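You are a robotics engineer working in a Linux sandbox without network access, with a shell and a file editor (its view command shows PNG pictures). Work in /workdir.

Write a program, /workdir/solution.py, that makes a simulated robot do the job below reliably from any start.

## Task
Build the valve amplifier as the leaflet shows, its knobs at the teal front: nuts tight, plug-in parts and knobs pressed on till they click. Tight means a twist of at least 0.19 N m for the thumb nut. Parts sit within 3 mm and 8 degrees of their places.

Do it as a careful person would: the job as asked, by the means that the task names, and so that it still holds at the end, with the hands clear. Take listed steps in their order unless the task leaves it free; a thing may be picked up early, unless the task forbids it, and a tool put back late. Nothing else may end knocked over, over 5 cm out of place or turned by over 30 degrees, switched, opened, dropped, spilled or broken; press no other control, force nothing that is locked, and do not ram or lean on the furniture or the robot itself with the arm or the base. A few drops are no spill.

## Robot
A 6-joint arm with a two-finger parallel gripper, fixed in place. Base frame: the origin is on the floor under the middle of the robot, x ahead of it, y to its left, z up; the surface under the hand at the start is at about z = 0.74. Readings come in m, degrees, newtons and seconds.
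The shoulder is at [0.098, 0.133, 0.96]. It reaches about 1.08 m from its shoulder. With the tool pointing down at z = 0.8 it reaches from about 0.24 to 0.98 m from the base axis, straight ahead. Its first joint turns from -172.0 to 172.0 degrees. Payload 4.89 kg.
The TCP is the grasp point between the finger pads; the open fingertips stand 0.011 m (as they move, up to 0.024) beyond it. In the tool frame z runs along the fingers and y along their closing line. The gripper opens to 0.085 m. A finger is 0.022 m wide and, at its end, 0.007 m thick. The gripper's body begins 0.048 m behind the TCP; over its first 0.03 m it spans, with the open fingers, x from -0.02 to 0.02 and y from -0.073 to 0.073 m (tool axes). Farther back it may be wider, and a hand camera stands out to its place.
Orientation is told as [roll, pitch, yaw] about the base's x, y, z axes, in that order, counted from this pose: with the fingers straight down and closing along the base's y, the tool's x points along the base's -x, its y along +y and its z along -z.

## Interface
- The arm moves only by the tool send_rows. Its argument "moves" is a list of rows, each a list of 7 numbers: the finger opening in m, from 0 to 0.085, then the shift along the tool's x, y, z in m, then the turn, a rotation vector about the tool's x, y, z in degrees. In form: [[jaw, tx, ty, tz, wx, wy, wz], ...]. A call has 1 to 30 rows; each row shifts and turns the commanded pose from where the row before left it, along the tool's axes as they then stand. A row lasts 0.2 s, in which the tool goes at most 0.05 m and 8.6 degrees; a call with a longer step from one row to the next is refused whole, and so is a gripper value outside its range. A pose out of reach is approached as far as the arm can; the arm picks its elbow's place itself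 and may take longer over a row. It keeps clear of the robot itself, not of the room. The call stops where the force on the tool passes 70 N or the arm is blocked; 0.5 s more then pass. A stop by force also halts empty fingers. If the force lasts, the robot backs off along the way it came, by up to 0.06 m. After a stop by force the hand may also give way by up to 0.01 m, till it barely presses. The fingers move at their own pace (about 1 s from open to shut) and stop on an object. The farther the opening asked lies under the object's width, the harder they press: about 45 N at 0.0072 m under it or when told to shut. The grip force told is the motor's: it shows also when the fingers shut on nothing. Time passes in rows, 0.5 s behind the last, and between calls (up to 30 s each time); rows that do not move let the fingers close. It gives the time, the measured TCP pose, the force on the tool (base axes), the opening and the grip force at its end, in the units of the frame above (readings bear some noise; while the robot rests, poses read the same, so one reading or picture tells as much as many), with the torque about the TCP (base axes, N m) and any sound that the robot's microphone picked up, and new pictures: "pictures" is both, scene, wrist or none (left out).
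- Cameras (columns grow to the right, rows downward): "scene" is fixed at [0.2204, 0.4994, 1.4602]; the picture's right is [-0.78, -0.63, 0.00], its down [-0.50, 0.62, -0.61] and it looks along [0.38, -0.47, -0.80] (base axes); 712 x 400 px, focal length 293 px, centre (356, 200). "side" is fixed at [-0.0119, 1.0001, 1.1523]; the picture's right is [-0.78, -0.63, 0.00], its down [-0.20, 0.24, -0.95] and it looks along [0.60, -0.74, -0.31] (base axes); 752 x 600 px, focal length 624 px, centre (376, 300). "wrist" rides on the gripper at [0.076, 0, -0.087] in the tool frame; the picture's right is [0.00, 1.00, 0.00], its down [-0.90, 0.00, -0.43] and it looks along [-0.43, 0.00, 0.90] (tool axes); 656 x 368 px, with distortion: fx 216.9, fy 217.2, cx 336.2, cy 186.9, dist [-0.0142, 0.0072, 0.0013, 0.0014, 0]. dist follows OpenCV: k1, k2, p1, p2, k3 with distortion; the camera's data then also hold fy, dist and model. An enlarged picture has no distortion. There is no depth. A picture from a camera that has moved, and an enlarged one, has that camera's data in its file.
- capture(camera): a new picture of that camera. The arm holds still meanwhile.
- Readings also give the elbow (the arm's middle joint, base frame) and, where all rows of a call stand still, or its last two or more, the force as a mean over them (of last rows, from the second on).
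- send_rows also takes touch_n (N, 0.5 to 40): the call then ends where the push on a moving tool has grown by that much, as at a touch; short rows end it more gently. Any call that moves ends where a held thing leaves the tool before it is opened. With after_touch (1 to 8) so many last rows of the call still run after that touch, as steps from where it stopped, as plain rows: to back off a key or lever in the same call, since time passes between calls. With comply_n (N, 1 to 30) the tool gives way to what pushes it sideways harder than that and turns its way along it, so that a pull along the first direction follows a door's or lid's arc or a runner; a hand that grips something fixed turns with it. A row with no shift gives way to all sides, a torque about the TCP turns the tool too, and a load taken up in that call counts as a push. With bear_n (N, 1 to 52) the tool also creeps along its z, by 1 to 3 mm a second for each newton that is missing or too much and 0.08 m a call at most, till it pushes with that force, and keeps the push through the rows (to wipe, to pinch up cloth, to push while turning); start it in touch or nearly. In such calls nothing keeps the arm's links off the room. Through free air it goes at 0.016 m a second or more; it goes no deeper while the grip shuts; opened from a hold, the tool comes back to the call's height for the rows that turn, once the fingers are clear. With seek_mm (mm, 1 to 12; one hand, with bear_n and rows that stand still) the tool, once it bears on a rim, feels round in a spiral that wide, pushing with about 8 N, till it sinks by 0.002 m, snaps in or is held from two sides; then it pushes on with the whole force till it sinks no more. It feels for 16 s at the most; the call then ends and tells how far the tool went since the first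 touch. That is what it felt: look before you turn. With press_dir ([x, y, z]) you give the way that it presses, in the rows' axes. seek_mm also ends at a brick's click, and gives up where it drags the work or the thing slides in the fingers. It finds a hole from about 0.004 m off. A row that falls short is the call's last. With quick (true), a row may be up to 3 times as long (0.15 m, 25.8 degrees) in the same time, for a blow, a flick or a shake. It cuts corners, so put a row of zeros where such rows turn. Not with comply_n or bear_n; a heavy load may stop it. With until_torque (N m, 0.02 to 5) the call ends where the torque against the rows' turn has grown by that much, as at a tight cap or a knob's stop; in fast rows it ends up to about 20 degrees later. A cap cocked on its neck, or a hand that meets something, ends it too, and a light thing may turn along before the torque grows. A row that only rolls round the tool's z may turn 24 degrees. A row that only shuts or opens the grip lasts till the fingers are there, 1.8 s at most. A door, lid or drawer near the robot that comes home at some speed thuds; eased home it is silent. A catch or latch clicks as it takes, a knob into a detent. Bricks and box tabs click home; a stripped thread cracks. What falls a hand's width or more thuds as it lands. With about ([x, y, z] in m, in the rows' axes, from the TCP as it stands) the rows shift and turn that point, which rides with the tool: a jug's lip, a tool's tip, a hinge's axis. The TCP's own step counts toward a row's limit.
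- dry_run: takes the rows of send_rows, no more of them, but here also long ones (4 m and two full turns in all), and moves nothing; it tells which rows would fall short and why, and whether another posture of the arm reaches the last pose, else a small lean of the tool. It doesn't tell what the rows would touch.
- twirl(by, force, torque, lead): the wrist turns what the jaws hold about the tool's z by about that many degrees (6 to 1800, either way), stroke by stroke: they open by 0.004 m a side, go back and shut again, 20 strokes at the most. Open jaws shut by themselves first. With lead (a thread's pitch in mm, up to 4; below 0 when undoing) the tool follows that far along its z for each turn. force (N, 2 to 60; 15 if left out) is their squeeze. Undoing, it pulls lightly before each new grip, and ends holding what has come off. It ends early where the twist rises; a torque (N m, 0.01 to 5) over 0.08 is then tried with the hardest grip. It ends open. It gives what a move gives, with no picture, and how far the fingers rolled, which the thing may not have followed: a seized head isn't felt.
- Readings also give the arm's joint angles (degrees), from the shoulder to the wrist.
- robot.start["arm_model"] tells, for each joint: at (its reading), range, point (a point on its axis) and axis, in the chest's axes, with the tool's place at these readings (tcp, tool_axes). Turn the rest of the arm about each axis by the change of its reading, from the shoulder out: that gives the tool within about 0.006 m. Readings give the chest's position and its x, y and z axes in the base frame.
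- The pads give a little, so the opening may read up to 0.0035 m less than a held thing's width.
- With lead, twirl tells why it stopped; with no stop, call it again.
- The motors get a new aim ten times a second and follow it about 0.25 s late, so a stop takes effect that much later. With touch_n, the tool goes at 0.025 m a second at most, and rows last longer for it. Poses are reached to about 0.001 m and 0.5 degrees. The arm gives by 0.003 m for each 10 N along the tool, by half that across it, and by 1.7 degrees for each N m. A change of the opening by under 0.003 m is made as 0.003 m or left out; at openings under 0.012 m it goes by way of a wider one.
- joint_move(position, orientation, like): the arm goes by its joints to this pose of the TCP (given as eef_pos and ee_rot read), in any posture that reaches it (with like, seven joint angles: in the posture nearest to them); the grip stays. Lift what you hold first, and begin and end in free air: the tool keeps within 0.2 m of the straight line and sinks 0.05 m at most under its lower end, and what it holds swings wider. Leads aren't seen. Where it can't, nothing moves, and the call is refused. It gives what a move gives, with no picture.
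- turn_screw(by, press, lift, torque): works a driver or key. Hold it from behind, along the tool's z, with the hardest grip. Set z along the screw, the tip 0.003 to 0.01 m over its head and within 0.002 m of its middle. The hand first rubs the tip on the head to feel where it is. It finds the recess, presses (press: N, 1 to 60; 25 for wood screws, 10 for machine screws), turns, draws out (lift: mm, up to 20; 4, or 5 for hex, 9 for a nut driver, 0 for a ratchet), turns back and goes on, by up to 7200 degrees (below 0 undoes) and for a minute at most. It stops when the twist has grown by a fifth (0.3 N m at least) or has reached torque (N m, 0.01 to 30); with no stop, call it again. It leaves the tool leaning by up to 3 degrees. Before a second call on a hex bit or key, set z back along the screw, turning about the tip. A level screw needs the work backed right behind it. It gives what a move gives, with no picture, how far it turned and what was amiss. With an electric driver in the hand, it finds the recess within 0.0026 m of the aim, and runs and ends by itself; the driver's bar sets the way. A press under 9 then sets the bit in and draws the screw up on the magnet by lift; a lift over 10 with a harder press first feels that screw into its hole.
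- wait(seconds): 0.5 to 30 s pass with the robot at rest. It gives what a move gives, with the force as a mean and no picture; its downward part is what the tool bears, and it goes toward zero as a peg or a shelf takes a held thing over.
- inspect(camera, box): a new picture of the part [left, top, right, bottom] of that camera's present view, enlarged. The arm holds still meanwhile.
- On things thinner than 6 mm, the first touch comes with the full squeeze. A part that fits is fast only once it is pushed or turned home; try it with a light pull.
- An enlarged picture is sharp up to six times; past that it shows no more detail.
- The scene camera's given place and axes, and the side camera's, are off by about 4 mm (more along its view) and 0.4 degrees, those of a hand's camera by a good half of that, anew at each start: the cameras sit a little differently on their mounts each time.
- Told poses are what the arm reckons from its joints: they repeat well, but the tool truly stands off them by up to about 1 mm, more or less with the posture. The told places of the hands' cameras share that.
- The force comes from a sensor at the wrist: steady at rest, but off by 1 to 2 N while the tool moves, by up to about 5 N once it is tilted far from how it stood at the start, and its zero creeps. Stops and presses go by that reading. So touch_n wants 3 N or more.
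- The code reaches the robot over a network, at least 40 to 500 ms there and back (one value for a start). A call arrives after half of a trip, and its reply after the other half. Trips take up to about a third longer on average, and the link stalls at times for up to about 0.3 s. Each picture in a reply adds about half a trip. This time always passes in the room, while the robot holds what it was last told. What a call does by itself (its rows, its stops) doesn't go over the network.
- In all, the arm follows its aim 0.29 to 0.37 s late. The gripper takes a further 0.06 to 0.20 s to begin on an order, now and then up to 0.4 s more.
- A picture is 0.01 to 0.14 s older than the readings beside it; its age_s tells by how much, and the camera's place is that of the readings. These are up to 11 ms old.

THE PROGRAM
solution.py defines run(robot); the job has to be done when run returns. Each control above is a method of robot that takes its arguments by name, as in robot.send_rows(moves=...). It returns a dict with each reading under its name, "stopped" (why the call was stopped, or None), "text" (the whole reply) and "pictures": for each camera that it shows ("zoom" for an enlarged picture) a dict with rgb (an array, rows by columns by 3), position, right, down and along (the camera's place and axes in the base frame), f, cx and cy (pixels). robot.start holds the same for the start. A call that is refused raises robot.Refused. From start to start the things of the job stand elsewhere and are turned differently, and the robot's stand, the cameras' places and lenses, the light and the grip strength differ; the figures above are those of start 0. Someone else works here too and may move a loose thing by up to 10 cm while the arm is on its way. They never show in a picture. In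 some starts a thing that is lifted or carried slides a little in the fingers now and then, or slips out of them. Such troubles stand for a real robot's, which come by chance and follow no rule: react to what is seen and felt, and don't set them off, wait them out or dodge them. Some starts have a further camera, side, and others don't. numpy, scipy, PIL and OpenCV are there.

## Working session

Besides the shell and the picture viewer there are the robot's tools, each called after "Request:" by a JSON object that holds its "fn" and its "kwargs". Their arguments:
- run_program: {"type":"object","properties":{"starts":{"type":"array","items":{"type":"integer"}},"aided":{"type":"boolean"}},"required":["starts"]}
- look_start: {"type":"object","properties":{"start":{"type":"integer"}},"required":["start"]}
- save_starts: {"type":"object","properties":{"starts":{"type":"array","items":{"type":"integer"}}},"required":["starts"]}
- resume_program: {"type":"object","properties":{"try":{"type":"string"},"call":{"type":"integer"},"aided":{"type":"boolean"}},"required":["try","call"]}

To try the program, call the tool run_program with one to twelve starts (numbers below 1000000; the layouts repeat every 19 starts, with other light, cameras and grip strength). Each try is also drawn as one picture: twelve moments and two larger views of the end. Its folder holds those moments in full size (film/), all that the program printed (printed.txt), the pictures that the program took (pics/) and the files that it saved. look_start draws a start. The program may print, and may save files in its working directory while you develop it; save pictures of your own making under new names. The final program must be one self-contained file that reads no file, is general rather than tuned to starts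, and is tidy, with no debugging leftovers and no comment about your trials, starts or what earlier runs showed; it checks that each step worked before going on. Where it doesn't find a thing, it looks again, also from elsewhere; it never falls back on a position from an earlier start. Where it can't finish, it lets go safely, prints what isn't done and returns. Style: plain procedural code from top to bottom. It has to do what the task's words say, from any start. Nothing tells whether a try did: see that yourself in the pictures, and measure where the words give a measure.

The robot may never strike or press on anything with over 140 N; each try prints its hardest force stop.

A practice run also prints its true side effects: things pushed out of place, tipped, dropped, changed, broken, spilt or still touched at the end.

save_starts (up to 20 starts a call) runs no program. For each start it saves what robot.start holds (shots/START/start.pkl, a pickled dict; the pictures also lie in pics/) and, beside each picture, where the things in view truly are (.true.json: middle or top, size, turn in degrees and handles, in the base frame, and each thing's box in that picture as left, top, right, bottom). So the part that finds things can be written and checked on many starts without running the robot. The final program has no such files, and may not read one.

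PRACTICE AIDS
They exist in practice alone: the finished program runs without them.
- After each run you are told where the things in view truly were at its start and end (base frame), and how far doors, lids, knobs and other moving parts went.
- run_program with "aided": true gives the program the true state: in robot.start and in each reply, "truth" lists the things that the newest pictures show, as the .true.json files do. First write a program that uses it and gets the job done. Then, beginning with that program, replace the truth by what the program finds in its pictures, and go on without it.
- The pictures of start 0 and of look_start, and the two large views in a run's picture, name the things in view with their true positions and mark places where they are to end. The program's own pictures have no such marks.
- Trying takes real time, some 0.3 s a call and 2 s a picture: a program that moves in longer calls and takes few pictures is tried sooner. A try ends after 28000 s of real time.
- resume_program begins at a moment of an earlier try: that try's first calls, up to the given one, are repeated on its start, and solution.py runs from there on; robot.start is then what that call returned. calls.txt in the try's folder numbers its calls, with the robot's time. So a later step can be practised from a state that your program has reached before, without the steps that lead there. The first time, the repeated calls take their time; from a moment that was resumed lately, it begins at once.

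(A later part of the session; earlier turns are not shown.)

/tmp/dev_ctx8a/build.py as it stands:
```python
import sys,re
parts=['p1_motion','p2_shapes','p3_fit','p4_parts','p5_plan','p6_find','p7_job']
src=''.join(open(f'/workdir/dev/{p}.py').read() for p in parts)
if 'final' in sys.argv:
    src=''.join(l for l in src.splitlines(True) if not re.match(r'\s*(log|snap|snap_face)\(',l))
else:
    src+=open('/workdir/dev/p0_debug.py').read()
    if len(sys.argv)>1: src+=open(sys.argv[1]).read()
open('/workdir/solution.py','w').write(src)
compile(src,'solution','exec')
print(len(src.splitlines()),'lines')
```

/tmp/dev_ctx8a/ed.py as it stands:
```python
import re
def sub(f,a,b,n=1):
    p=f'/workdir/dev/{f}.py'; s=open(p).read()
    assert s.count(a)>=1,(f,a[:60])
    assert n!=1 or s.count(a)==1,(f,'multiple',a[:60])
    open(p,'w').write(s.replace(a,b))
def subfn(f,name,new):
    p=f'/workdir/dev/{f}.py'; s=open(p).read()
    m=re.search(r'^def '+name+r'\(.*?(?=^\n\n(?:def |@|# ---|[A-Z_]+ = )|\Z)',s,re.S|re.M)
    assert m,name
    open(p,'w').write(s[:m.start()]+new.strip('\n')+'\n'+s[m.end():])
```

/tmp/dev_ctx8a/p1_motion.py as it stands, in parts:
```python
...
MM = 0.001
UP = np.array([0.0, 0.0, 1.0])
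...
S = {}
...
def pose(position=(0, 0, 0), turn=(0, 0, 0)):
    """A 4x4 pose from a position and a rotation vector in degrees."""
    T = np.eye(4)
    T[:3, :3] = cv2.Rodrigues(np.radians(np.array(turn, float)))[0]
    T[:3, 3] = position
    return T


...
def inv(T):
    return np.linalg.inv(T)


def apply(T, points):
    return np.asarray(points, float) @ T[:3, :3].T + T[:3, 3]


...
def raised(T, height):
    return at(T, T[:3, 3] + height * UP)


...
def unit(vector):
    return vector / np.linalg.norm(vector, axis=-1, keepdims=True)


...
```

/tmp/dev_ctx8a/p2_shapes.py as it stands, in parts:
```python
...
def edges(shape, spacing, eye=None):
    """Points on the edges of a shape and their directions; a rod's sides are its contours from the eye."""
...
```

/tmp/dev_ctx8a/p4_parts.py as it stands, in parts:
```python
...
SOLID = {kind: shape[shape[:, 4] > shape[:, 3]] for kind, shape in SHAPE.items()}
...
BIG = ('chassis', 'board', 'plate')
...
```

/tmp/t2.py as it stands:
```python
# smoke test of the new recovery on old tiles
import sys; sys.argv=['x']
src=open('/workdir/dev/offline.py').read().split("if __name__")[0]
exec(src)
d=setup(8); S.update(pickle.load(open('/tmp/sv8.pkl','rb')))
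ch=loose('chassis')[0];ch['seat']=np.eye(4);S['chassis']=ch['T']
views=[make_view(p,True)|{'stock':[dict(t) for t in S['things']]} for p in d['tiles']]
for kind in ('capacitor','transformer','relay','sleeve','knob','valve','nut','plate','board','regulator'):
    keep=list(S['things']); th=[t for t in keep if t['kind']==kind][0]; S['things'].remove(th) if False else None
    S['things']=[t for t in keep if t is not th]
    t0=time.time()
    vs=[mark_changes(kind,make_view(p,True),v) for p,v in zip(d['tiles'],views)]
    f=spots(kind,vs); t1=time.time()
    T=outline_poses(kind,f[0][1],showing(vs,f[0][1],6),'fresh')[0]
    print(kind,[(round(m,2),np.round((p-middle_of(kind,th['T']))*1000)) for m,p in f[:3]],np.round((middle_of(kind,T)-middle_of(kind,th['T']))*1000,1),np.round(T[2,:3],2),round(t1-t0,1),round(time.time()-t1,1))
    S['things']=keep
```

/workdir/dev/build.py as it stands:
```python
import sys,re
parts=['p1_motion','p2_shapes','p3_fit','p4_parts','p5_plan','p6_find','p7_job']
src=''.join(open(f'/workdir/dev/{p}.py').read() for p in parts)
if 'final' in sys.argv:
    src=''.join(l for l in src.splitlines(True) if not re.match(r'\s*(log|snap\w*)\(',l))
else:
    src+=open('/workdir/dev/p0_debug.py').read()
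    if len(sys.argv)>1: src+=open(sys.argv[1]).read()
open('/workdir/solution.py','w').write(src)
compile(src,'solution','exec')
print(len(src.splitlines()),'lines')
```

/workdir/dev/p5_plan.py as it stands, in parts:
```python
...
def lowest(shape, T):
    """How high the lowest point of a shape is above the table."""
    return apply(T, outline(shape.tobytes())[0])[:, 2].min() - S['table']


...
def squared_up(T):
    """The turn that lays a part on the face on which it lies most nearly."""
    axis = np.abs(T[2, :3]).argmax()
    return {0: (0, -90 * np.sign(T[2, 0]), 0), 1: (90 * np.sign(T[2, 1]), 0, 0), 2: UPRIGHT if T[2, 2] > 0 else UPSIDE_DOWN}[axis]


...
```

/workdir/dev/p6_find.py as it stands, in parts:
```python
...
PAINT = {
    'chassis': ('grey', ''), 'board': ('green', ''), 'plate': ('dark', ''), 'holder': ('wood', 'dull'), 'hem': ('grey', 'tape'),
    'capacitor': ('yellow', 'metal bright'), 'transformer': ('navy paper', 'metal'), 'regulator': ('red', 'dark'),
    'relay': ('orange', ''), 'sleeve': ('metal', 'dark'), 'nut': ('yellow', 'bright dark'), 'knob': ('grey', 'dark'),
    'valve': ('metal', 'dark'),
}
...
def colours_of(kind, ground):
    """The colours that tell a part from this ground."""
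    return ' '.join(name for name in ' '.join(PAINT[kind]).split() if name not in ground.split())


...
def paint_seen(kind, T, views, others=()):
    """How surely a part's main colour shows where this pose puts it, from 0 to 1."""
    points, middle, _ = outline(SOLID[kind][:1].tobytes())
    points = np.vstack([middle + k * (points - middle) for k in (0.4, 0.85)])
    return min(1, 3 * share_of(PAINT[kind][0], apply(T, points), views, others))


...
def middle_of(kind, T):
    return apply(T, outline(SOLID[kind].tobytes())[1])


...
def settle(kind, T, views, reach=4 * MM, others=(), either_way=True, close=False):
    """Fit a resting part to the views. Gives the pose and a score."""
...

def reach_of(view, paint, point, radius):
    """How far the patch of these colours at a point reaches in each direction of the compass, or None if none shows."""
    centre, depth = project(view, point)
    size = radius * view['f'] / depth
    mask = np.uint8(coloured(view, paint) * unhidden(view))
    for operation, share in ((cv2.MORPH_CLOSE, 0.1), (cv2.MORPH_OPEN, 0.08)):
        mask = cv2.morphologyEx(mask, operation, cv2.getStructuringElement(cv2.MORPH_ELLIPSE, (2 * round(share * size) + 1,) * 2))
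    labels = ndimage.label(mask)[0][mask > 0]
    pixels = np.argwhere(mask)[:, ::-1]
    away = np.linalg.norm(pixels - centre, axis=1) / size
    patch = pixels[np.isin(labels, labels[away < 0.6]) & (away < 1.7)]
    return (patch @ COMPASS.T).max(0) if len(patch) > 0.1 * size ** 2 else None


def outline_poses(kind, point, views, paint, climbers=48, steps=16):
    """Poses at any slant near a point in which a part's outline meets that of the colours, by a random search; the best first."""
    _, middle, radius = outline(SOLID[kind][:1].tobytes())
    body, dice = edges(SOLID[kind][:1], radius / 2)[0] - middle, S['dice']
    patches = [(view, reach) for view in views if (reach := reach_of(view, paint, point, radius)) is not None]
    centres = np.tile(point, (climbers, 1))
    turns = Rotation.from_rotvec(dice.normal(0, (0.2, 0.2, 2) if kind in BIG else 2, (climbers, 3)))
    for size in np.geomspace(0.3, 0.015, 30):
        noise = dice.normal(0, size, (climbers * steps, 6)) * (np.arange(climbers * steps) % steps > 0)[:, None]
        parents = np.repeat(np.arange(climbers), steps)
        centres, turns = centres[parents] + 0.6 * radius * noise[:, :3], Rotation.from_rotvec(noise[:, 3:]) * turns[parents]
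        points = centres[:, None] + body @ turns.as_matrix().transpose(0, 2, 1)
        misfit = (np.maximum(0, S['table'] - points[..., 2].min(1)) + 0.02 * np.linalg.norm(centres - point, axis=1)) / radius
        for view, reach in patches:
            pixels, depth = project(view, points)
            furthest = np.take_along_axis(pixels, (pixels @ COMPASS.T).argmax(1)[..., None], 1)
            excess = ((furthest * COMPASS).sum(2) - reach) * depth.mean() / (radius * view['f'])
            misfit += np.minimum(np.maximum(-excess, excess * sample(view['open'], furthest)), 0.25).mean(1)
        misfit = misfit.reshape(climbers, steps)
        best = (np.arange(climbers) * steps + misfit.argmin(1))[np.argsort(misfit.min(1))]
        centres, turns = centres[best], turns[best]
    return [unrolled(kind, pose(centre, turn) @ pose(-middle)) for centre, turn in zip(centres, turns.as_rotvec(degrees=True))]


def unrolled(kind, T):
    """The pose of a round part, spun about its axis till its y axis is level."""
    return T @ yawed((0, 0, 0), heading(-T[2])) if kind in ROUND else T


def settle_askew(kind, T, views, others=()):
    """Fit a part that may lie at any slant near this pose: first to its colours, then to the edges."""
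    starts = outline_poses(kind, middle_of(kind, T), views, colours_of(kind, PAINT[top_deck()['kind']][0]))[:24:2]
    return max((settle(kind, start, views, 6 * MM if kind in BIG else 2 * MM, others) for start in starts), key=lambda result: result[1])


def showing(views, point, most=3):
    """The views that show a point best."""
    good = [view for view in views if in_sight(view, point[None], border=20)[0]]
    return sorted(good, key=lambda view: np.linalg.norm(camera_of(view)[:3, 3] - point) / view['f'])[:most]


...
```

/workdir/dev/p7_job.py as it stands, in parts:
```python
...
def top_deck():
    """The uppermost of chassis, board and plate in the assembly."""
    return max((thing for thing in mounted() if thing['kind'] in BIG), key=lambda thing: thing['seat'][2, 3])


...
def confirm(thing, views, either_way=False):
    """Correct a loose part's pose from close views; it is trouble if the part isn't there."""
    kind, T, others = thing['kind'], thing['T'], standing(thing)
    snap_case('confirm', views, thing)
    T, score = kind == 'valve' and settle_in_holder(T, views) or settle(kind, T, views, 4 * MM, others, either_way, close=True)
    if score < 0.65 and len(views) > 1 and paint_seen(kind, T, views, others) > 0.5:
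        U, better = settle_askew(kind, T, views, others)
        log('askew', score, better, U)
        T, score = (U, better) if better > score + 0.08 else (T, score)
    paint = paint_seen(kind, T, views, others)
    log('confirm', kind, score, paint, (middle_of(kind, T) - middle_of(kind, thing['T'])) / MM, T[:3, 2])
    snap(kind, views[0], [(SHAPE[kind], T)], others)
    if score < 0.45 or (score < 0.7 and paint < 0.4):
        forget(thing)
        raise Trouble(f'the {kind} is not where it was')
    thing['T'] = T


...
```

```bash
cd /workdir; cat > /tmp/e4.py <<'E'
exec(open('/workdir/dev/ed.py').read())
sub('p6_find',"def reach_of(","""def floor_under(point):
    \"\"\"The height of the table, or of a large part that lies under a point.\"\"\"
    decks = [(SOLID[thing['kind']][0], thing['T']) for thing in S['things'] if thing['kind'] in BIG]
    tops = [apply(T, (x, y, deck[4]))[2] for deck, T in decks for x, y, _ in [apply(inv(T), point)] if abs(x) < deck[5] and abs(y) < deck[6]]
    return max([S['table']] + [top for top in tops if top < point[2]])


def laid(kind, T):
    \"\"\"The pose in which a part comes to rest from this one on the level floor under it.\"\"\"
    centre, up = middle_of(kind, T), T[:3, :3] @ pose(turn=squared_up(T))[2, :3]
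    T = pose(centre, unit(np.cross(up, UP) + 1e-9) * np.degrees(np.arccos(min(1, up[2])))) @ pose(-centre) @ T
    return raised(T, floor_under(centre) - S['table'] - lowest(SOLID[kind], T))


def reach_of(""")
sub('p6_find',"        misfit = (np.maximum(0, S['table'] - points[..., 2].min(1)) + 0.02 * np.linalg.norm(centres - point, axis=1)) / radius\n",
"""        afloat = (points[..., 2].min(1) - floor) / radius
        misfit = np.maximum(-afloat, 0.2 * np.minimum(afloat, 1)) + 0.02 * np.linalg.norm(centres - point, axis=1) / radius
""")
sub('p6_find',"    centres = np.tile(point, (climbers, 1))\n","    centres, floor = np.tile(point, (climbers, 1)), S['table'] if kind in BIG else floor_under(point)\n")
subfn('p6_find','settle_askew','''
def settle_askew(kind, T, views, others=()):
    """Fit a part that may lie at any slant near this pose: first to its colours, then to the edges."""
    poses = outline_poses(kind, middle_of(kind, T), views, colours_of(kind, PAINT[top_deck()['kind']][0]))[:24:3]
    fits = [settle(kind, start, views, 6 * MM if kind in BIG else 3 * MM, others) for start in poses + [laid(kind, U) for U in [T] + poses[:4]]]
    T, score = max(fits, key=lambda result: result[1] + 0.05 * (np.abs(result[0][2, :3]).max() > 0.999))
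    return unrolled(kind, T), score
''')
sub('p7_job',"if score < 0.65 and len(views) > 1 and paint_seen(kind, T, views, others) > 0.5:","if score < 0.72 and len(views) > 1 and paint_seen(kind, T, views, others) > 0.4:")
sub('p7_job',"better > score + 0.08","better > score + 0.03")
E
python3 /tmp/e4.py; python3 dev/build.py dev/inject.py; cat >> /tmp/t2.py <<'E'
    if kind in ('knob','relay'):
        U,sc=settle_askew(kind,T,showing(vs,f[0][1],3)); print('   askew',round(sc,2),np.round((middle_of(kind,U)-middle_of(kind,th['T']))*1000,1),np.round(U[2,:3],2))
E
python3 /tmp/t2.py | cut -c1-200 | sed 's/np.float64//g; s/array//g'
```

```text
1861 lines
capacitor [((0.78), ([3., 4., 3.])), ((0.27), ([-55.,   4.,  93.]))] [0.6 0.5 0.7] [-1.   -0.   -0.04] 5.3 0.8
transformer [((0.74), ([-0.,  0.,  6.])), ((0.23), ([-34., -48.,  90.]))] [-0.3  1.   2.1] [ 0.05  1.   -0.  ] 5.4 0.3
relay [((0.82), ([4., 1., 4.])), ((0.34), ([-42., -33.,  94.])), ((0.26), ([  0., -71.,  94.]))] [ 0.2 -5.  10.1] [-0.15  0.7   0.7 ] 5.0 0.4
   askew 0.69 [ 0.1 -0.6 11.3] [ 0.45  0.87 -0.21]
sleeve [((0.61), ([2., 1., 3.]))] [3.6 1.  1.4] [-0.25  0.    0.97] 5.0 0.3
knob [((0.74), ([0., 2., 6.])), ((0.2), ([-10., -68.,  96.]))] [0.6 1.2 3.5] [-0.4  -0.    0.92] 5.2 0.5
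   askew 0.82 [0.1 0.  0. ] [-0.  0.  1.]
valve [((0.7), ([-2.,  2., 11.]))] [ 0.6 14.  -8.4] [-0.76  0.    0.65] 4.7 0.5
nut [((0.63), ([2., 1., 1.])), ((0.34), ([-38., -35.,  61.]))] [-0.1 -0.4  1.2] [-0.1  -0.    0.99] 5.9 0.6
plate [((0.74), ([  6.,  36., -16.]))] [ 2.9 -0.5 -9. ] [0.03 0.02 1.  ] 5.7 0.4
board [((0.64), ([ 12.,  29., -31.])), ((0.64), ([ 10., -23., -31.]))] [ 2.9  5.9 -5.3] [-0.04  0.08  1.  ] 5.4 0.3
regulator [((0.88), ([-3., -1., -0.])), ((0.33), ([ 27., -41.,  96.])), ((0.24), ([-57., -23.,  78.]))] [ 0.5 -0.   0.3] [-1.    0.    0.02] 5.3 0.3
```

Request:
{"fn": "run_program", "kwargs": {"starts": [114,115,116,117,118,131,132,120,123,125,127,129], "aided": true}}

```text
start 114: the program ran to its end; ended at 1578 s after 649 calls; force stops 0; side effects: none; picture: runs/034_start114/film.png
truly, at the start (base frame, m): amplifier chassis middle [0.574, 0.376, 0.776], turned 90.0 degrees; amplifier board middle [0.797, 0.591, 0.78], turned -88.0 degrees; top plate middle [0.798, 0.335, 0.764], turned -91.0 degrees; spacer sleeve middle [0.45, 0.247, 0.757], turned 169.0 degrees; spacer sleeve middle [0.45, 0.086, 0.757], turned 165.0 degrees; spacer sleeve middle [0.764, 0.061, 0.757], turned -166.0 degrees; spacer sleeve middle [0.683, 0.308, 0.757], turned -131.0 degrees; transformer middle [0.551, 0.662, 0.754], turned -90.0 degrees; speaker relay middle [0.744, 0.464, 0.75], turned 85.0 degrees; finned regulator middle [0.436, 0.504, 0.748], turned 168.0 degrees; can capacitor middle [0.423, 0.414, 0.751], turned 148.0 degrees; can capacitor middle [0.622, 0.674, 0.751], turned -84.0 degrees; radio valve middle [0.725, 0.189, 0.779], turned -69.0 degrees; radio valve middle [0.745, 0.139, 0.779], turned -69.0 degrees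; control knob middle [0.665, 0.543, 0.748], turned -57.0 degrees; control knob middle [0.535, 0.509, 0.748], turned -81.0 degrees
truly, at the end (base frame, m): amplifier chassis middle [0.573, 0.376, 0.776], turned 90.0 degrees; amplifier board middle [0.572, 0.375, 0.789], turned 90.0 degrees; top plate middle [0.798, 0.335, 0.764], turned -91.0 degrees; spacer sleeve middle [0.45, 0.247, 0.757], turned 169.0 degrees; spacer sleeve middle [0.45, 0.086, 0.757], turned 165.0 degrees; spacer sleeve middle [0.764, 0.061, 0.757], turned -166.0 degrees; spacer sleeve middle [0.683, 0.308, 0.757], turned -131.0 degrees; transformer middle [0.535, 0.375, 0.779], turned 90.0 degrees; speaker relay middle [0.568, 0.326, 0.784], turned 70.0 degrees; finned regulator middle [0.582, 0.44, 0.78], turned -90.0 degrees; can capacitor middle [0.539, 0.325, 0.78], turned 165.0 degrees; can capacitor middle [0.54, 0.425, 0.78], turned -144.0 degrees; radio valve middle [0.725, 0.189, 0.779], turned -69.0 degrees; radio valve middle [0.745, 0.139, 0.779], turned -69.0 degrees; control knob middle [0.665, 0.543, 0.748], turned -57.0 degrees; control knob middle [0.535, 0.509, 0.748], turned -81.0 degrees
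capacitor: the capacitor slipped out of the fingers
regulator: the regulator slipped out of the fingers
relay: the relay slipped out of the fingers
relay: the relay cannot be gripped where it lies
relay: the relay cannot be gripped where it lies
relay: no relay is to be seen
relay: no relay is to be seen
relay: no relay is to be seen
relay: no relay is to be seen
relay: no relay is to be seen
relay: no relay is to be seen
relay: no relay is to be seen
relay: no relay is to be seen
relay: no relay is to be seen
Not done: relay, sleeve, sleeve, sleeve, sleeve, plate, nut, nut, nut, nut, valve, valve, knob, knob, knob

start 115: the program ran to its end; ended at 2542 s after 1200 calls; force stops 0; side effects: lo leaflet was pushed out of place; picture: runs/034_start115/film.png
truly, at the start (base frame, m): amplifier chassis middle [0.552, -0.476, 0.776], turned 4.0 degrees; amplifier board middle [0.781, -0.766, 0.78], turned 170.0 degrees; top plate middle [0.481, -0.766, 0.764], turned -179.0 degrees; spacer sleeve middle [0.29, -0.851, 0.757], turned 4.0 degrees; spacer sleeve middle [0.607, -0.672, 0.757], turned 116.0 degrees; spacer sleeve middle [0.292, -0.666, 0.757], turned 150.0 degrees; spacer sleeve middle [0.459, -0.598, 0.757], turned 20.0 degrees; transformer middle [0.853, -0.615, 0.754], turned 137.0 degrees; speaker relay middle [0.492, -0.665, 0.75], turned 94.0 degrees; finned regulator middle [0.804, -0.538, 0.748], turned 137.0 degrees; can capacitor middle [0.529, -0.582, 0.751], turned -23.0 degrees; can capacitor middle [0.401, -0.485, 0.751], turned -129.0 degrees; radio valve middle [0.321, -0.793, 0.779], turned 150.0 degrees; radio valve middle [0.274, -0.765, 0.779], turned 150.0 degrees; control knob middle [0.594, -0.585,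 0.748], turned 169.0 degrees; control knob middle [0.695, -0.628, 0.748], turned 75.0 degrees
truly, at the end (base frame, m): amplifier chassis middle [0.552, -0.476, 0.776], turned 4.0 degrees; amplifier board middle [0.551, -0.476, 0.789], turned 4.0 degrees; top plate middle [0.481, -0.766, 0.764], turned -179.0 degrees; spacer sleeve middle [0.468, -0.433, 0.782], turned -34.0 degrees; spacer sleeve middle [0.606, -0.554, 0.747], turned 120.0 degrees; spacer sleeve middle [0.635, -0.518, 0.782], turned -63.0 degrees; spacer sleeve middle [0.474, -0.528, 0.782], turned -47.0 degrees; transformer middle [0.549, -0.439, 0.779], turned 4.0 degrees; speaker relay middle [0.487, -0.489, 0.778], turned 4.0 degrees; finned regulator middle [0.617, -0.48, 0.78], turned -176.0 degrees; can capacitor middle [0.499, -0.446, 0.78], turned -27.0 degrees; can capacitor middle [0.599, -0.439, 0.78], turned 50.0 degrees; radio valve middle [0.321, -0.793, 0.779], turned 150.0 degrees; radio valve middle [0.274, -0.765, 0.779], turned 150.0 degrees; control knob middle [0.594, -0.585, 0.748], turned 169.0 degrees; control knob middle [0.695, -0.628, 0.748], turned 75.0 degrees
transformer: the transformer is not where it was
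transformer: the transformer cannot be gripped where it lies
transformer: the transformer is not where it was
transformer: the transformer slipped out of the fingers
transformer: the transformer slipped out of the fingers
regulator: the regulator slipped out of the fingers
regulator: the regulator slipped out of the fingers
relay: the relay slipped out of the fingers
relay: the relay slipped out of the fingers
relay: the relay slipped out of the fingers
sleeve: the sleeve slipped out of the fingers
sleeve: the sleeve slipped out of the fingers
sleeve: the sleeve slipped out of the fingers
sleeve: the sleeve cannot be gripped where it lies
sleeve: the sleeve cannot be gripped where it lies
sleeve: the sleeve cannot be gripped where it lies
sleeve: the sleeve cannot be gripped where it lies
sleeve: the sleeve is not where it was
sleeve: the sleeve is not where it was
sleeve: the sleeve is not where it was
sleeve: the sleeve is not where it was
sleeve: the sleeve is not where it was
sleeve: the sleeve is not where it was
sleeve: the sleeve is not where it was
sleeve: the sleeve is not where it was
Not done: sleeve, plate, nut, nut, nut, nut, valve, valve, knob, knob, knob

start 116: the program ran to its end; ended at 2620 s after 1225 calls; force stops 0; side effects: none; picture: runs/034_start116/film.png
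truly, at the start (base frame, m): amplifier chassis middle [0.593, 0.237, 0.776], turned -31.0 degrees; amplifier board middle [0.795, 0.413, 0.78], turned -90.0 degrees; top plate middle [0.792, 0.201, 0.764], turned -91.0 degrees; spacer sleeve middle [0.545, -0.005, 0.757], turned 75.0 degrees; spacer sleeve middle [0.664, 0.065, 0.757], turned -172.0 degrees; spacer sleeve middle [0.55, 0.052, 0.757], turned 12.0 degrees; spacer sleeve middle [0.581, -0.016, 0.757], turned 40.0 degrees; transformer middle [0.391, 0.34, 0.754], turned 144.0 degrees; speaker relay middle [0.682, 0.517, 0.75], turned -57.0 degrees; finned regulator middle [0.612, 0.502, 0.748], turned -145.0 degrees; can capacitor middle [0.516, 0.381, 0.751], turned 140.0 degrees; can capacitor middle [0.544, 0.503, 0.751], turned -135.0 degrees; radio valve middle [0.749, 0.062, 0.779], turned -59.0 degrees; radio valve middle [0.777, 0.016, 0.779], turned -59.0 degrees; control knob middle [0.7, 0.388, 0.748], turned -19.0 degrees; control knob middle [0.643, 0.385, 0.748], turned -80.0 degrees
truly, at the end (base frame, m): amplifier chassis middle [0.592, 0.238, 0.776], turned -31.0 degrees; amplifier board middle [0.592, 0.239, 0.789], turned -31.0 degrees; top plate middle [0.592, 0.238, 0.809], turned -31.0 degrees; spacer sleeve middle [0.548, 0.321, 0.782], turned 125.0 degrees; spacer sleeve middle [0.499, 0.239, 0.782], turned 119.0 degrees; spacer sleeve middle [0.687, 0.238, 0.782], turned -41.0 degrees; spacer sleeve middle [0.638, 0.156, 0.782], turned -52.0 degrees; transformer middle [0.611, 0.271, 0.779], turned -31.0 degrees; speaker relay middle [0.532, 0.265, 0.778], turned -31.0 degrees; finned regulator middle [0.644, 0.198, 0.78], turned 149.0 degrees; can capacitor middle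 [0.566, 0.293, 0.78], turned 90.0 degrees; can capacitor middle [0.652, 0.242, 0.78], turned 77.0 degrees; radio valve middle [0.57, 0.251, 0.802], turned 44.0 degrees; radio valve middle [0.613, 0.225, 0.802], turned -68.0 degrees; control knob middle [0.541, 0.224, 0.812], turned -36.0 degrees; control knob middle [0.603, 0.187, 0.812], turned 9.0 degrees
board: the board slipped out of the fingers
capacitor: the capacitor slipped out of the fingers
relay: the relay slipped out of the fingers
relay: the fingers did not close on the relay
sleeve: the sleeve slipped out of the fingers
sleeve: the sleeve slipped out of the fingers
sleeve: the sleeve slipped out of the fingers
sleeve: the sleeve slipped out of the fingers
nut: the nut slipped out of the fingers
valve: the valve slipped out of the fingers
valve: the valve slipped out of the fingers
knob: the knob slipped out of the fingers
knob: the knob slipped out of the fingers
The amplifier is built.

start 117: the program ran to its end; ended at 2628 s after 1380 calls; force stops 0; side effects: none; picture: runs/034_start117/film.png
truly, at the start (base frame, m): amplifier chassis middle [0.536, -0.305, 0.776], turned -1.0 degrees; amplifier board middle [0.729, -0.068, 0.779], turned -86.0 degrees; top plate middle [0.719, -0.306, 0.764], turned -85.0 degrees; spacer sleeve middle [0.406, -0.319, 0.757], turned 28.0 degrees; spacer sleeve middle [0.574, -0.567, 0.757], turned -91.0 degrees; spacer sleeve middle [0.566, -0.527, 0.757], turned -114.0 degrees; spacer sleeve middle [0.467, -0.454, 0.757], turned -179.0 degrees; transformer middle [0.545, 0.026, 0.754], turned 155.0 degrees; speaker relay middle [0.632, 0.032, 0.75], turned -29.0 degrees; finned regulator middle [0.485, -0.049, 0.748], turned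 78.0 degrees; can capacitor middle [0.361, -0.106, 0.751], turned -151.0 degrees; can capacitor middle [0.542, -0.413, 0.751], turned 73.0 degrees; radio valve middle [0.725, -0.526, 0.779], turned -59.0 degrees; radio valve middle [0.753, -0.573, 0.779], turned -59.0 degrees; control knob middle [0.582, -0.136, 0.748], turned -102.0 degrees; control knob middle [0.452, -0.204, 0.748], turned -88.0 degrees
truly, at the end (base frame, m): amplifier chassis middle [0.537, -0.304, 0.776], turned 0.0 degrees; amplifier board middle [0.536, -0.302, 0.789], turned 0.0 degrees; top plate middle [0.536, -0.302, 0.809], turned 0.0 degrees; spacer sleeve middle [0.618, -0.35, 0.782], turned 7.0 degrees; spacer sleeve middle [0.456, -0.254, 0.782], turned 39.0 degrees; spacer sleeve middle [0.456, -0.35, 0.782], turned -24.0 degrees; spacer sleeve middle [0.617, -0.254, 0.782], turned 1.0 degrees; transformer middle [0.536, -0.265, 0.779], turned 0.0 degrees; speaker relay middle [0.471, -0.312, 0.778], turned -1.0 degrees; finned regulator middle [0.601, -0.311, 0.78], turned 0.0 degrees; can capacitor middle [0.586, -0.269, 0.78], turned -107.0 degrees; can capacitor middle [0.486, -0.27, 0.78], turned 129.0 degrees; radio valve middle [0.511, -0.304, 0.802], turned -74.0 degrees; radio valve middle [0.561, -0.303, 0.802], turned 157.0 degrees; control knob middle [0.536, -0.341, 0.812], turned -129.0 degrees; control knob middle [0.5, -0.342, 0.812], turned -81.0 degrees
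board: the board slipped out of the fingers
capacitor: the capacitor slipped out of the fingers
capacitor: the fingers did not close on the capacitor
transformer: the transformer slipped out of the fingers
regulator: the regulator slipped out of the fingers
relay: the relay slipped out of the fingers
sleeve: the sleeve slipped out of the fingers
sleeve: the sleeve slipped out of the fingers
sleeve: the sleeve slipped out of the fingers
nut: the nut slipped out of the fingers
nut: the nut slipped out of the fingers
valve: the valve slipped out of the fingers
valve: the valve is not where it was
valve: the valve is not where it was
valve: no valve is to be seen
valve: the valve is not where it was
valve: the valve is not where it was
valve: the valve is not where it was
knob: the knob slipped out of the fingers
knob: the knob slipped out of the fingers
The amplifier is built.

start 118: the program ran to its end; ended at 2956 s after 1384 calls; force stops 0; side effects: none; picture: runs/034_start118/film.png
truly, at the start (base frame, m): amplifier chassis middle [0.486, 0.464, 0.776], turned -49.0 degrees; amplifier board middle [0.444, 0.742, 0.78], turned -43.0 degrees; top plate middle [0.607, 0.568, 0.764], turned -48.0 degrees; spacer sleeve middle [0.702, 0.399, 0.757], turned 156.0 degrees; spacer sleeve middle [0.683, 0.287, 0.757], turned -30.0 degrees; spacer sleeve middle [0.371, 0.364, 0.757], turned -62.0 degrees; spacer sleeve middle [0.647, 0.15, 0.757], turned 50.0 degrees; transformer middle [0.203, 0.729, 0.754], turned -131.0 degrees; speaker relay middle [0.157, 0.597, 0.75], turned -18.0 degrees; finned regulator middle [0.313, 0.663, 0.748], turned 79.0 degrees; can capacitor middle [0.196, 0.518, 0.751], turned -97.0 degrees; can capacitor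 middle [0.255, 0.361, 0.751], turned 125.0 degrees; radio valve middle [0.73, 0.436, 0.779], turned -33.0 degrees; radio valve middle [0.775, 0.407, 0.779], turned -33.0 degrees; control knob middle [0.249, 0.51, 0.748], turned -45.0 degrees; control knob middle [0.313, 0.464, 0.748], turned -22.0 degrees
truly, at the end (base frame, m): amplifier chassis middle [0.486, 0.464, 0.776], turned -49.0 degrees; amplifier board middle [0.487, 0.464, 0.789], turned -49.0 degrees; top plate middle [0.488, 0.464, 0.809], turned -49.0 degrees; spacer sleeve middle [0.398, 0.493, 0.782], turned -72.0 degrees; spacer sleeve middle [0.47, 0.558, 0.782], turned -85.0 degrees; spacer sleeve middle [0.576, 0.435, 0.782], turned 39.0 degrees; spacer sleeve middle [0.504, 0.371, 0.782], turned -13.0 degrees; transformer middle [0.514, 0.488, 0.779], turned -48.0 degrees; speaker relay middle [0.437, 0.507, 0.778], turned -49.0 degrees; finned regulator middle [0.523, 0.409, 0.78], turned 131.0 degrees; can capacitor middle [0.545, 0.448, 0.78], turned -161.0 degrees; can capacitor middle [0.478, 0.523, 0.78], turned -106.0 degrees; radio valve middle [0.73, 0.436, 0.779], turned -33.0 degrees; radio valve middle [0.775, 0.407, 0.779], turned -33.0 degrees; control knob middle [0.249, 0.51, 0.748], turned -45.0 degrees; control knob middle [0.313, 0.464, 0.748], turned -22.0 degrees
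board: the board slipped out of the fingers
capacitor: the capacitor slipped out of the fingers
transformer: the transformer slipped out of the fingers
transformer: the transformer is not where it was
sleeve: the sleeve slipped out of the fingers
sleeve: the sleeve slipped out of the fingers
sleeve: the sleeve slipped out of the fingers
sleeve: the sleeve slipped out of the fingers
nut: the nut slipped out of the fingers
nut: the nut is not where it was
nut: the nut is not where it was
nut: the nut is not where it was
nut: the nut is not where it was
nut: no nut is to be seen
nut: no nut is to be seen
nut: no nut is to be seen
nut: no nut is to be seen
nut: no nut is to be seen
nut: no nut is to be seen
nut: no nut is to be seen
nut: no nut is to be seen
nut: no nut is to be seen
Not done: nut, valve, valve, knob, knob, knob

start 131: the program ran to its end; ended at 2396 s after 1158 calls; force stops 0; side effects: none; picture: runs/034_start131/film.png
truly, at the start (base frame, m): amplifier chassis middle [0.606, 0.34, 0.776], turned -90.0 degrees; amplifier board middle [0.638, 0.707, 0.773], turned 105.0 degrees; top plate middle [0.77, 0.293, 0.764], turned -95.0 degrees; spacer sleeve middle [0.804, 0.087, 0.757], turned -134.0 degrees; spacer sleeve middle [0.582, 0.207, 0.757], turned 83.0 degrees; spacer sleeve middle [0.898, 0.08, 0.757], turned 44.0 degrees; spacer sleeve middle [0.595, 0.516, 0.757], turned -23.0 degrees; transformer middle [0.435, 0.302, 0.754], turned 59.0 degrees; speaker relay middle [0.484, 0.371, 0.75], turned 139.0 degrees; finned regulator middle [0.471, 0.694, 0.748], turned 15.0 degrees; can capacitor middle [0.735, 0.485, 0.751], turned 172.0 degrees; can capacitor middle [0.405, 0.505, 0.751], turned 33.0 degrees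; radio valve middle [0.685, 0.129, 0.779], turned -89.0 degrees; radio valve middle [0.686, 0.075, 0.779], turned -89.0 degrees; control knob middle [0.489, 0.435, 0.748], turned -124.0 degrees; control knob middle [0.657, 0.475, 0.748], turned -93.0 degrees
truly, at the end (base frame, m): amplifier chassis middle [0.606, 0.339, 0.776], turned -90.0 degrees; amplifier board middle [0.607, 0.34, 0.789], turned -90.0 degrees; top plate middle [0.607, 0.34, 0.809], turned -90.0 degrees; spacer sleeve middle [0.656, 0.421, 0.782], turned -104.0 degrees; spacer sleeve middle [0.56, 0.421, 0.782], turned -21.0 degrees; spacer sleeve middle [0.655, 0.259, 0.782], turned -75.0 degrees; spacer sleeve middle [0.56, 0.259, 0.782], turned 11.0 degrees; transformer middle [0.644, 0.34, 0.779], turned -90.0 degrees; speaker relay middle [0.598, 0.405, 0.778], turned -91.0 degrees; finned regulator middle [0.598, 0.275, 0.78], turned -90.0 degrees; can capacitor middle [0.64, 0.39, 0.78], turned 12.0 degrees; can capacitor middle [0.64, 0.29, 0.78], turned -32.0 degrees; radio valve middle [0.606, 0.365, 0.802], turned -3.0 degrees; radio valve middle [0.606, 0.315, 0.802], turned -75.0 degrees; control knob middle [0.568, 0.304, 0.812], turned -22.0 degrees; control knob middle [0.568, 0.376, 0.812], turned -143.0 degrees
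board: the board slipped out of the fingers
capacitor: the capacitor slipped out of the fingers
transformer: the transformer slipped out of the fingers
regulator: the regulator slipped out of the fingers
relay: the relay slipped out of the fingers
sleeve: the sleeve slipped out of the fingers
nut: the nut slipped out of the fingers
nut: the nut slipped out of the fingers
valve: the valve slipped out of the fingers
valve: the fingers did not close on the valve
valve: the valve slipped out of the fingers
valve: the valve is not where it was
valve: the valve is not where it was
knob: the knob slipped out of the fingers
knob: the knob slipped out of the fingers
The amplifier is built.

start 132: the program ran to its end; ended at 2245 s after 1072 calls; force stops 0; side effects: none; picture: runs/034_start132/film.png
truly, at the start (base frame, m): amplifier chassis middle [0.6, 0.296, 0.776], turned 178.0 degrees; amplifier board middle [0.774, 0.523, 0.78], turned -85.0 degrees; top plate middle [0.781, 0.313, 0.764], turned -88.0 degrees; spacer sleeve middle [0.772, -0.025, 0.757], turned -172.0 degrees; spacer sleeve middle [0.569, 0.184, 0.757], turned 7.0 degrees; spacer sleeve middle [0.431, 0.291, 0.757], turned 122.0 degrees; spacer sleeve middle [0.718, 0.023, 0.757], turned -145.0 degrees; transformer middle [0.632, 0.615, 0.754], turned 137.0 degrees; speaker relay middle [0.652, 0.452, 0.75], turned -60.0 degrees; finned regulator middle [0.429, 0.34, 0.748], turned 149.0 degrees; can capacitor middle [0.454, 0.42, 0.751], turned 78.0 degrees; can capacitor middle [0.692, 0.73, 0.751], turned 139.0 degrees; radio valve middle [0.705, 0.162, 0.779], turned -71.0 degrees; radio valve middle [0.723, 0.111, 0.779], turned -71.0 degrees; control knob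 middle [0.548, 0.469, 0.748], turned -108.0 degrees; control knob middle [0.52, 0.393, 0.748], turned -68.0 degrees
truly, at the end (base frame, m): amplifier chassis middle [0.6, 0.297, 0.776], turned 178.0 degrees; amplifier board middle [0.599, 0.296, 0.789], turned 178.0 degrees; top plate middle [0.704, 0.329, 0.798], turned -57.0 degrees; spacer sleeve middle [0.679, 0.244, 0.782], turned -173.0 degrees; spacer sleeve middle [0.517, 0.251, 0.782], turned -138.0 degrees; spacer sleeve middle [0.683, 0.34, 0.782], turned -176.0 degrees; spacer sleeve middle [0.521, 0.346, 0.782], turned 81.0 degrees; transformer middle [0.598, 0.259, 0.779], turned 178.0 degrees; speaker relay middle [0.665, 0.302, 0.778], turned 178.0 degrees; finned regulator middle [0.535, 0.308, 0.78], turned 178.0 degrees; can capacitor middle [0.648, 0.261, 0.78], turned -40.0 degrees; can capacitor middle [0.548, 0.265, 0.78], turned -3.0 degrees; radio valve middle [0.703, 0.156, 0.78], turned -76.0 degrees; radio valve middle [0.723, 0.11, 0.779], turned -71.0 degrees; control knob middle [0.548, 0.469, 0.748], turned -108.0 degrees; control knob middle [0.52, 0.393, 0.748], turned -68.0 degrees
board: the board slipped out of the fingers
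capacitor: the capacitor slipped out of the fingers
transformer: the transformer slipped out of the fingers
regulator: the regulator slipped out of the fingers
relay: the relay slipped out of the fingers
sleeve: the sleeve slipped out of the fingers
sleeve: the sleeve slipped out of the fingers
plate: the plate slipped out of the fingers
plate: the plate is not where it was
plate: the plate is not where it was
plate: no plate is to be seen
plate: no plate is to be seen
plate: no plate is to be seen
plate: no plate is to be seen
plate: no plate is to be seen
plate: no plate is to be seen
plate: no plate is to be seen
plate: no plate is to be seen
plate: no plate is to be seen
Not done: plate, nut, nut, nut, nut, valve, valve, knob, knob, knob

start 120: the program ran to its end; ended at 2879 s after 1207 calls; force stops 0; side effects: none; picture: runs/034_start120/film.png
truly, at the start (base frame, m): amplifier chassis middle [0.512, 0.5, 0.776], turned 94.0 degrees; amplifier board middle [0.761, 0.609, 0.78], turned -88.0 degrees; top plate middle [0.762, 0.398, 0.764], turned -89.0 degrees; spacer sleeve middle [0.619, 0.423, 0.757], turned -167.0 degrees; spacer sleeve middle [0.528, 0.158, 0.757], turned 176.0 degrees; spacer sleeve middle [0.611, 0.313, 0.757], turned 53.0 degrees; spacer sleeve middle [0.831, 0.244, 0.757], turned -96.0 degrees; transformer middle [0.393, 0.662, 0.754], turned 4.0 degrees; speaker relay middle [0.709, 0.781, 0.75], turned -169.0 degrees; finned regulator middle [0.481, 0.73, 0.748], turned 144.0 degrees; can capacitor middle [0.597, 0.363, 0.751], turned 156.0 degrees; can capacitor middle [0.615, 0.68, 0.751], turned 45.0 degrees; radio valve middle [0.769, 0.225, 0.779], turned -117.0 degrees; radio valve middle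 [0.744, 0.177, 0.779], turned -117.0 degrees; control knob middle [0.671, 0.587, 0.748], turned -62.0 degrees; control knob middle [0.644, 0.528, 0.748], turned -63.0 degrees
truly, at the end (base frame, m): amplifier chassis middle [0.511, 0.5, 0.776], turned 94.0 degrees; amplifier board middle [0.509, 0.501, 0.789], turned 94.0 degrees; top plate middle [0.509, 0.501, 0.809], turned 94.0 degrees; spacer sleeve middle [0.564, 0.423, 0.782], turned 123.0 degrees; spacer sleeve middle [0.456, 0.578, 0.782], turned 57.0 degrees; spacer sleeve middle [0.468, 0.416, 0.782], turned -140.0 degrees; spacer sleeve middle [0.551, 0.585, 0.782], turned -75.0 degrees; transformer middle [0.472, 0.498, 0.779], turned 94.0 degrees; speaker relay middle [0.523, 0.436, 0.778], turned 94.0 degrees; finned regulator middle [0.513, 0.566, 0.78], turned -86.0 degrees; can capacitor middle [0.48, 0.448, 0.78], turned -139.0 degrees; can capacitor middle [0.473, 0.548, 0.78], turned 118.0 degrees; radio valve middle [0.508, 0.526, 0.802], turned -58.0 degrees; radio valve middle [0.512, 0.476, 0.802], turned 5.0 degrees; control knob middle [0.548, 0.504, 0.812], turned 110.0 degrees; control knob middle [0.551, 0.468, 0.812], turned -92.0 degrees
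transformer: the transformer slipped out of the fingers
regulator: the regulator slipped out of the fingers
relay: the relay slipped out of the fingers
sleeve: the sleeve slipped out of the fingers
sleeve: the sleeve slipped out of the fingers
sleeve: the sleeve slipped out of the fingers
sleeve: the sleeve slipped out of the fingers
plate: the plate slipped out of the fingers
nut: the nut slipped out of the fingers
nut: the nut slipped out of the fingers
valve: the valve slipped out of the fingers
valve: the valve slipped out of the fingers
knob: the knob slipped out of the fingers
knob: the knob slipped out of the fingers
The amplifier is built.

start 123: the program ran to its end; ended at 2753 s after 1363 calls; force stops 0; side effects: none; picture: runs/034_start123/film.png
truly, at the start (base frame, m): amplifier chassis middle [0.624, 0.385, 0.776], turned -77.0 degrees; amplifier board middle [0.835, 0.572, 0.78], turned -90.0 degrees; top plate middle [0.835, 0.354, 0.764], turned -90.0 degrees; spacer sleeve middle [0.485, 0.347, 0.757], turned -25.0 degrees; spacer sleeve middle [0.737, 0.352, 0.757], turned -60.0 degrees; spacer sleeve middle [0.745, 0.404, 0.757], turned 25.0 degrees; spacer sleeve middle [0.741, 0.147, 0.757], turned 178.0 degrees; transformer middle [0.704, 0.682, 0.754], turned 69.0 degrees; speaker relay middle [0.471, 0.425, 0.75], turned 143.0 degrees; finned regulator middle [0.794, 0.714, 0.748], turned -1.0 degrees; can capacitor middle [0.494, 0.52, 0.751], turned 59.0 degrees; can capacitor middle [0.497, 0.654, 0.751], turned -48.0 degrees; radio valve middle [0.798, 0.224, 0.779], turned -89.0 degrees; radio valve middle [0.799, 0.17, 0.779], turned -89.0 degrees; control knob middle [0.674, 0.604, 0.748], turned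 -111.0 degrees; control knob middle [0.748, 0.523, 0.748], turned -82.0 degrees
truly, at the end (base frame, m): amplifier chassis middle [0.624, 0.385, 0.776], turned -77.0 degrees; amplifier board middle [0.626, 0.386, 0.789], turned -77.0 degrees; top plate middle [0.626, 0.385, 0.809], turned -78.0 degrees; spacer sleeve middle [0.655, 0.475, 0.782], turned 67.0 degrees; spacer sleeve middle [0.562, 0.454, 0.782], turned -82.0 degrees; spacer sleeve middle [0.597, 0.296, 0.782], turned 64.0 degrees; spacer sleeve middle [0.691, 0.317, 0.782], turned 142.0 degrees; transformer middle [0.662, 0.394, 0.779], turned -77.0 degrees; speaker relay middle [0.603, 0.447, 0.778], turned -78.0 degrees; finned regulator middle [0.631, 0.32, 0.78], turned 103.0 degrees; can capacitor middle [0.647, 0.442, 0.78], turned 41.0 degrees; can capacitor middle [0.669, 0.344, 0.78], turned 153.0 degrees; radio valve middle [0.619, 0.41, 0.802], turned -123.0 degrees; radio valve middle [0.63, 0.361, 0.802], turned -62.0 degrees; control knob middle [0.58, 0.412, 0.812], turned -125.0 degrees; control knob middle [0.595, 0.342, 0.812], turned -8.0 degrees
transformer: the transformer slipped out of the fingers
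transformer: the transformer slipped out of the fingers
regulator: the regulator slipped out of the fingers
relay: the relay slipped out of the fingers
sleeve: the sleeve slipped out of the fingers
plate: the plate slipped out of the fingers
nut: the nut slipped out of the fingers
nut: the nut slipped out of the fingers
nut: the nut slipped out of the fingers
nut: the nut slipped out of the fingers
knob: the knob slipped out of the fingers
knob: the knob is not where it was
knob: the knob slipped out of the fingers
knob: the knob cannot be gripped where it lies
knob: the knob cannot be gripped where it lies
knob: the knob cannot be gripped where it lies
knob: the knob slipped out of the fingers
The amplifier is built.

start 125: the program ran to its end; ended at 2842 s after 1477 calls; force stops 0; side effects: none; picture: runs/034_start125/film.png
truly, at the start (base frame, m): amplifier chassis middle [0.402, 0.52, 0.776], turned -49.0 degrees; amplifier board middle [0.385, 0.788, 0.78], turned 133.0 degrees; top plate middle [0.566, 0.628, 0.764], turned -45.0 degrees; spacer sleeve middle [0.811, 0.556, 0.757], turned 77.0 degrees; spacer sleeve middle [0.673, 0.472, 0.757], turned 30.0 degrees; spacer sleeve middle [0.297, 0.474, 0.757], turned 65.0 degrees; spacer sleeve middle [0.704, 0.449, 0.757], turned 98.0 degrees; transformer middle [0.16, 0.583, 0.754], turned 166.0 degrees; speaker relay middle [0.287, 0.712, 0.75], turned 47.0 degrees; finned regulator middle [0.221, 0.526, 0.748], turned -91.0 degrees; can capacitor middle [0.148, 0.71, 0.751], turned 97.0 degrees; can capacitor middle [0.344, 0.421, 0.751], turned 75.0 degrees; radio valve middle [0.551, 0.465, 0.779], turned -40.0 degrees; radio valve middle [0.592, 0.43, 0.779], turned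 -40.0 degrees; control knob middle [0.253, 0.684, 0.748], turned -55.0 degrees; control knob middle [0.297, 0.628, 0.748], turned -79.0 degrees
truly, at the end (base frame, m): amplifier chassis middle [0.402, 0.52, 0.776], turned -49.0 degrees; amplifier board middle [0.403, 0.52, 0.789], turned -49.0 degrees; top plate middle [0.403, 0.52, 0.809], turned -49.0 degrees; spacer sleeve middle [0.385, 0.613, 0.782], turned 53.0 degrees; spacer sleeve middle [0.492, 0.491, 0.782], turned -132.0 degrees; spacer sleeve middle [0.313, 0.55, 0.782], turned 16.0 degrees; spacer sleeve middle [0.419, 0.428, 0.782], turned 63.0 degrees; transformer middle [0.431, 0.544, 0.779], turned -49.0 degrees; speaker relay middle [0.353, 0.563, 0.778], turned -49.0 degrees; finned regulator middle [0.438, 0.465, 0.78], turned 131.0 degrees; can capacitor middle [0.46, 0.504, 0.78], turned -155.0 degrees; can capacitor middle [0.395, 0.579, 0.78], turned -95.0 degrees; radio valve middle [0.385, 0.538, 0.802], turned 55.0 degrees; radio valve middle [0.421, 0.497, 0.81], turned 119.0 degrees; control knob middle [0.253, 0.684, 0.748], turned -55.0 degrees; control knob middle [0.297, 0.628, 0.748], turned -79.0 degrees
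transformer: the fingers did not close on the transformer
transformer: the transformer slipped out of the fingers
regulator: the regulator slipped out of the fingers
relay: the relay slipped out of the fingers
sleeve: the sleeve slipped out of the fingers
plate: the plate slipped out of the fingers
nut: the nut slipped out of the fingers
nut: the nut slipped out of the fingers
nut: the nut slipped out of the fingers
nut: the nut is not where it was
nut: the nut is not where it was
valve: the valve is not where it was
valve: the valve slipped out of the fingers
valve: the valve is not where it was
valve: the valve slipped out of the fingers
valve: the valve is not where it was
valve: the valve is not where it was
valve: no valve is to be seen
valve: no valve is to be seen
valve: the valve is not where it was
valve: the valve is not where it was
valve: no valve is to be seen
valve: no valve is to be seen
valve: the valve is not where it was
valve: the valve is not where it was
valve: no valve is to be seen
Not done: valve, knob, knob, knob

start 127: the program ran to its end; ended at 2313 s after 1062 calls; force stops 0; side effects: none; picture: runs/034_start127/film.png
truly, at the start (base frame, m): amplifier chassis middle [0.433, -0.598, 0.776], turned -177.0 degrees; amplifier board middle [0.677, -0.785, 0.78], turned 0.0 degrees; top plate middle [0.413, -0.778, 0.764], turned -14.0 degrees; spacer sleeve middle [0.391, -0.427, 0.757], turned 161.0 degrees; spacer sleeve middle [0.269, -0.542, 0.757], turned -29.0 degrees; spacer sleeve middle [0.277, -0.836, 0.757], turned -50.0 degrees; spacer sleeve middle [0.201, -0.844, 0.757], turned 82.0 degrees; transformer middle [0.804, -0.564, 0.754], turned 125.0 degrees; speaker relay middle [0.513, -0.412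, 0.75], turned -154.0 degrees; finned regulator middle [0.674, -0.361, 0.748], turned 137.0 degrees; can capacitor middle [0.672, -0.469, 0.751], turned 5.0 degrees; can capacitor middle [0.578, -0.509, 0.751], turned 38.0 degrees; radio valve middle [0.256, -0.771, 0.779], turned -179.0 degrees; radio valve middle [0.202, -0.772, 0.779], turned -179.0 degrees; control knob middle [0.511, -0.471, 0.748], turned 173.0 degrees; control knob middle [0.621, -0.647, 0.748], turned -173.0 degrees
truly, at the end (base frame, m): amplifier chassis middle [0.432, -0.598, 0.776], turned -176.0 degrees; amplifier board middle [0.433, -0.6, 0.789], turned -176.0 degrees; top plate middle [0.433, -0.599, 0.809], turned -176.0 degrees; spacer sleeve middle [0.355, -0.653, 0.782], turned 41.0 degrees; spacer sleeve middle [0.511, -0.547, 0.782], turned -69.0 degrees; spacer sleeve middle [0.348, -0.556, 0.782], turned -169.0 degrees; spacer sleeve middle [0.517, -0.642, 0.782], turned 101.0 degrees; transformer middle [0.436, -0.637, 0.779], turned -176.0 degrees; speaker relay middle [0.498, -0.587, 0.778], turned -177.0 degrees; finned regulator middle [0.368, -0.595, 0.78], turned -178.0 degrees; can capacitor middle [0.386, -0.636, 0.78], turned 54.0 degrees; can capacitor middle [0.485, -0.629, 0.78], turned -83.0 degrees; radio valve middle [0.455, -0.593, 0.809], turned 140.0 degrees; radio valve middle [0.552, -0.365, 0.751], turned 75.0 degrees; control knob middle [0.511, -0.471, 0.748], turned 173.0 degrees; control knob middle [0.621, -0.647, 0.748], turned -173.0 degrees
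capacitor: the capacitor slipped out of the fingers
transformer: the transformer slipped out of the fingers
regulator: the regulator slipped out of the fingers
relay: the relay slipped out of the fingers
sleeve: the sleeve slipped out of the fingers
sleeve: the sleeve slipped out of the fingers
nut: the nut slipped out of the fingers
nut: the nut slipped out of the fingers
valve: the valve slipped out of the fingers
valve: the valve is not where it was
valve: the arm fell short of its aim
valve: the arm fell short of its aim
valve: the arm fell short of its aim
valve: the arm fell short of its aim
valve: the valve is not where it was
valve: the arm fell short of its aim
valve: the arm fell short of its aim
valve: the arm fell short of its aim
valve: the valve does not go home
valve: the valve is not where it was
Not done: valve, valve, knob, knob, knob

start 129: the program ran to its end; ended at 4043 s after 1768 calls; force stops 0; side effects: lo leaflet was pushed out of place; picture: runs/034_start129/film.png
truly, at the start (base frame, m): amplifier chassis middle [0.572, 0.443, 0.776], turned -86.0 degrees; amplifier board middle [0.785, 0.655, 0.78], turned -89.0 degrees; top plate middle [0.787, 0.385, 0.764], turned -90.0 degrees; spacer sleeve middle [0.433, 0.483, 0.757], turned 76.0 degrees; spacer sleeve middle [0.58, 0.203, 0.757], turned -88.0 degrees; spacer sleeve middle [0.488, 0.226, 0.757], turned -105.0 degrees; spacer sleeve middle [0.462, 0.322, 0.757], turned 158.0 degrees; transformer middle [0.448, 0.764, 0.754], turned -100.0 degrees; speaker relay middle [0.679, 0.658, 0.75], turned 127.0 degrees; finned regulator middle [0.69, 0.528, 0.748], turned 138.0 degrees; can capacitor middle [0.413, 0.404, 0.751], turned -150.0 degrees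; can capacitor middle [0.682, 0.443, 0.751], turned -17.0 degrees; radio valve middle [0.705, 0.251, 0.779], turned -72.0 degrees; radio valve middle [0.721, 0.2, 0.779], turned -72.0 degrees; control knob middle [0.623, 0.674, 0.748], turned -69.0 degrees; control knob middle [0.598, 0.596, 0.748], turned -115.0 degrees
truly, at the end (base frame, m): amplifier chassis middle [0.572, 0.444, 0.776], turned -86.0 degrees; amplifier board middle [0.575, 0.445, 0.789], turned -86.0 degrees; top plate middle [0.575, 0.445, 0.809], turned -86.0 degrees; spacer sleeve middle [0.628, 0.367, 0.782], turned 145.0 degrees; spacer sleeve middle [0.521, 0.522, 0.782], turned 37.0 degrees; spacer sleeve middle [0.532, 0.36, 0.782], turned -84.0 degrees; spacer sleeve middle [0.617, 0.528, 0.782], turned 71.0 degrees; transformer middle [0.612, 0.447, 0.779], turned -86.0 degrees; speaker relay middle [0.561, 0.509, 0.778], turned -86.0 degrees; finned regulator middle [0.57, 0.379, 0.78], turned -86.0 degrees; can capacitor middle [0.611, 0.397, 0.78], turned 142.0 degrees; can capacitor middle [0.604, 0.497, 0.78], turned 59.0 degrees; radio valve middle [0.576, 0.42, 0.802], turned 3.0 degrees; radio valve middle [0.572, 0.47, 0.802], turned -11.0 degrees; control knob middle [0.533, 0.478, 0.812], turned -75.0 degrees; control knob middle [0.582, 0.447, 0.81], turned -124.0 degrees
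board: the board slipped out of the fingers
transformer: the transformer slipped out of the fingers
regulator: the regulator slipped out of the fingers
regulator: the regulator slipped out of the fingers
relay: the relay slipped out of the fingers
sleeve: the sleeve is not where it was
sleeve: the sleeve slipped out of the fingers
sleeve: the sleeve slipped out of the fingers
sleeve: the sleeve slipped out of the fingers
sleeve: the place on the table is taken
sleeve: the sleeve is not where it was
sleeve: the sleeve is not where it was
sleeve: the sleeve is not where it was
sleeve: the sleeve slipped out of the fingers
nut: the nut slipped out of the fingers
valve: the valve slipped out of the fingers
valve: the valve slipped out of the fingers
knob: the knob slipped out of the fingers
knob: the knob is not where it was
knob: the knob is not where it was
knob: the knob slipped out of the fingers
knob: the knob is not where it was
knob: no view of the knob is within reach
knob: the knob is not where it was
knob: the knob slipped out of the fingers
knob: the knob cannot be gripped where it lies
knob: the knob cannot be gripped where it lies
knob: the knob is not where it was
knob: the knob is not where it was
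knob: the knob is not where it was
knob: the knob is not where it was
knob: the knob is not where it was
knob: the knob is not where it was
Not done: knob
```

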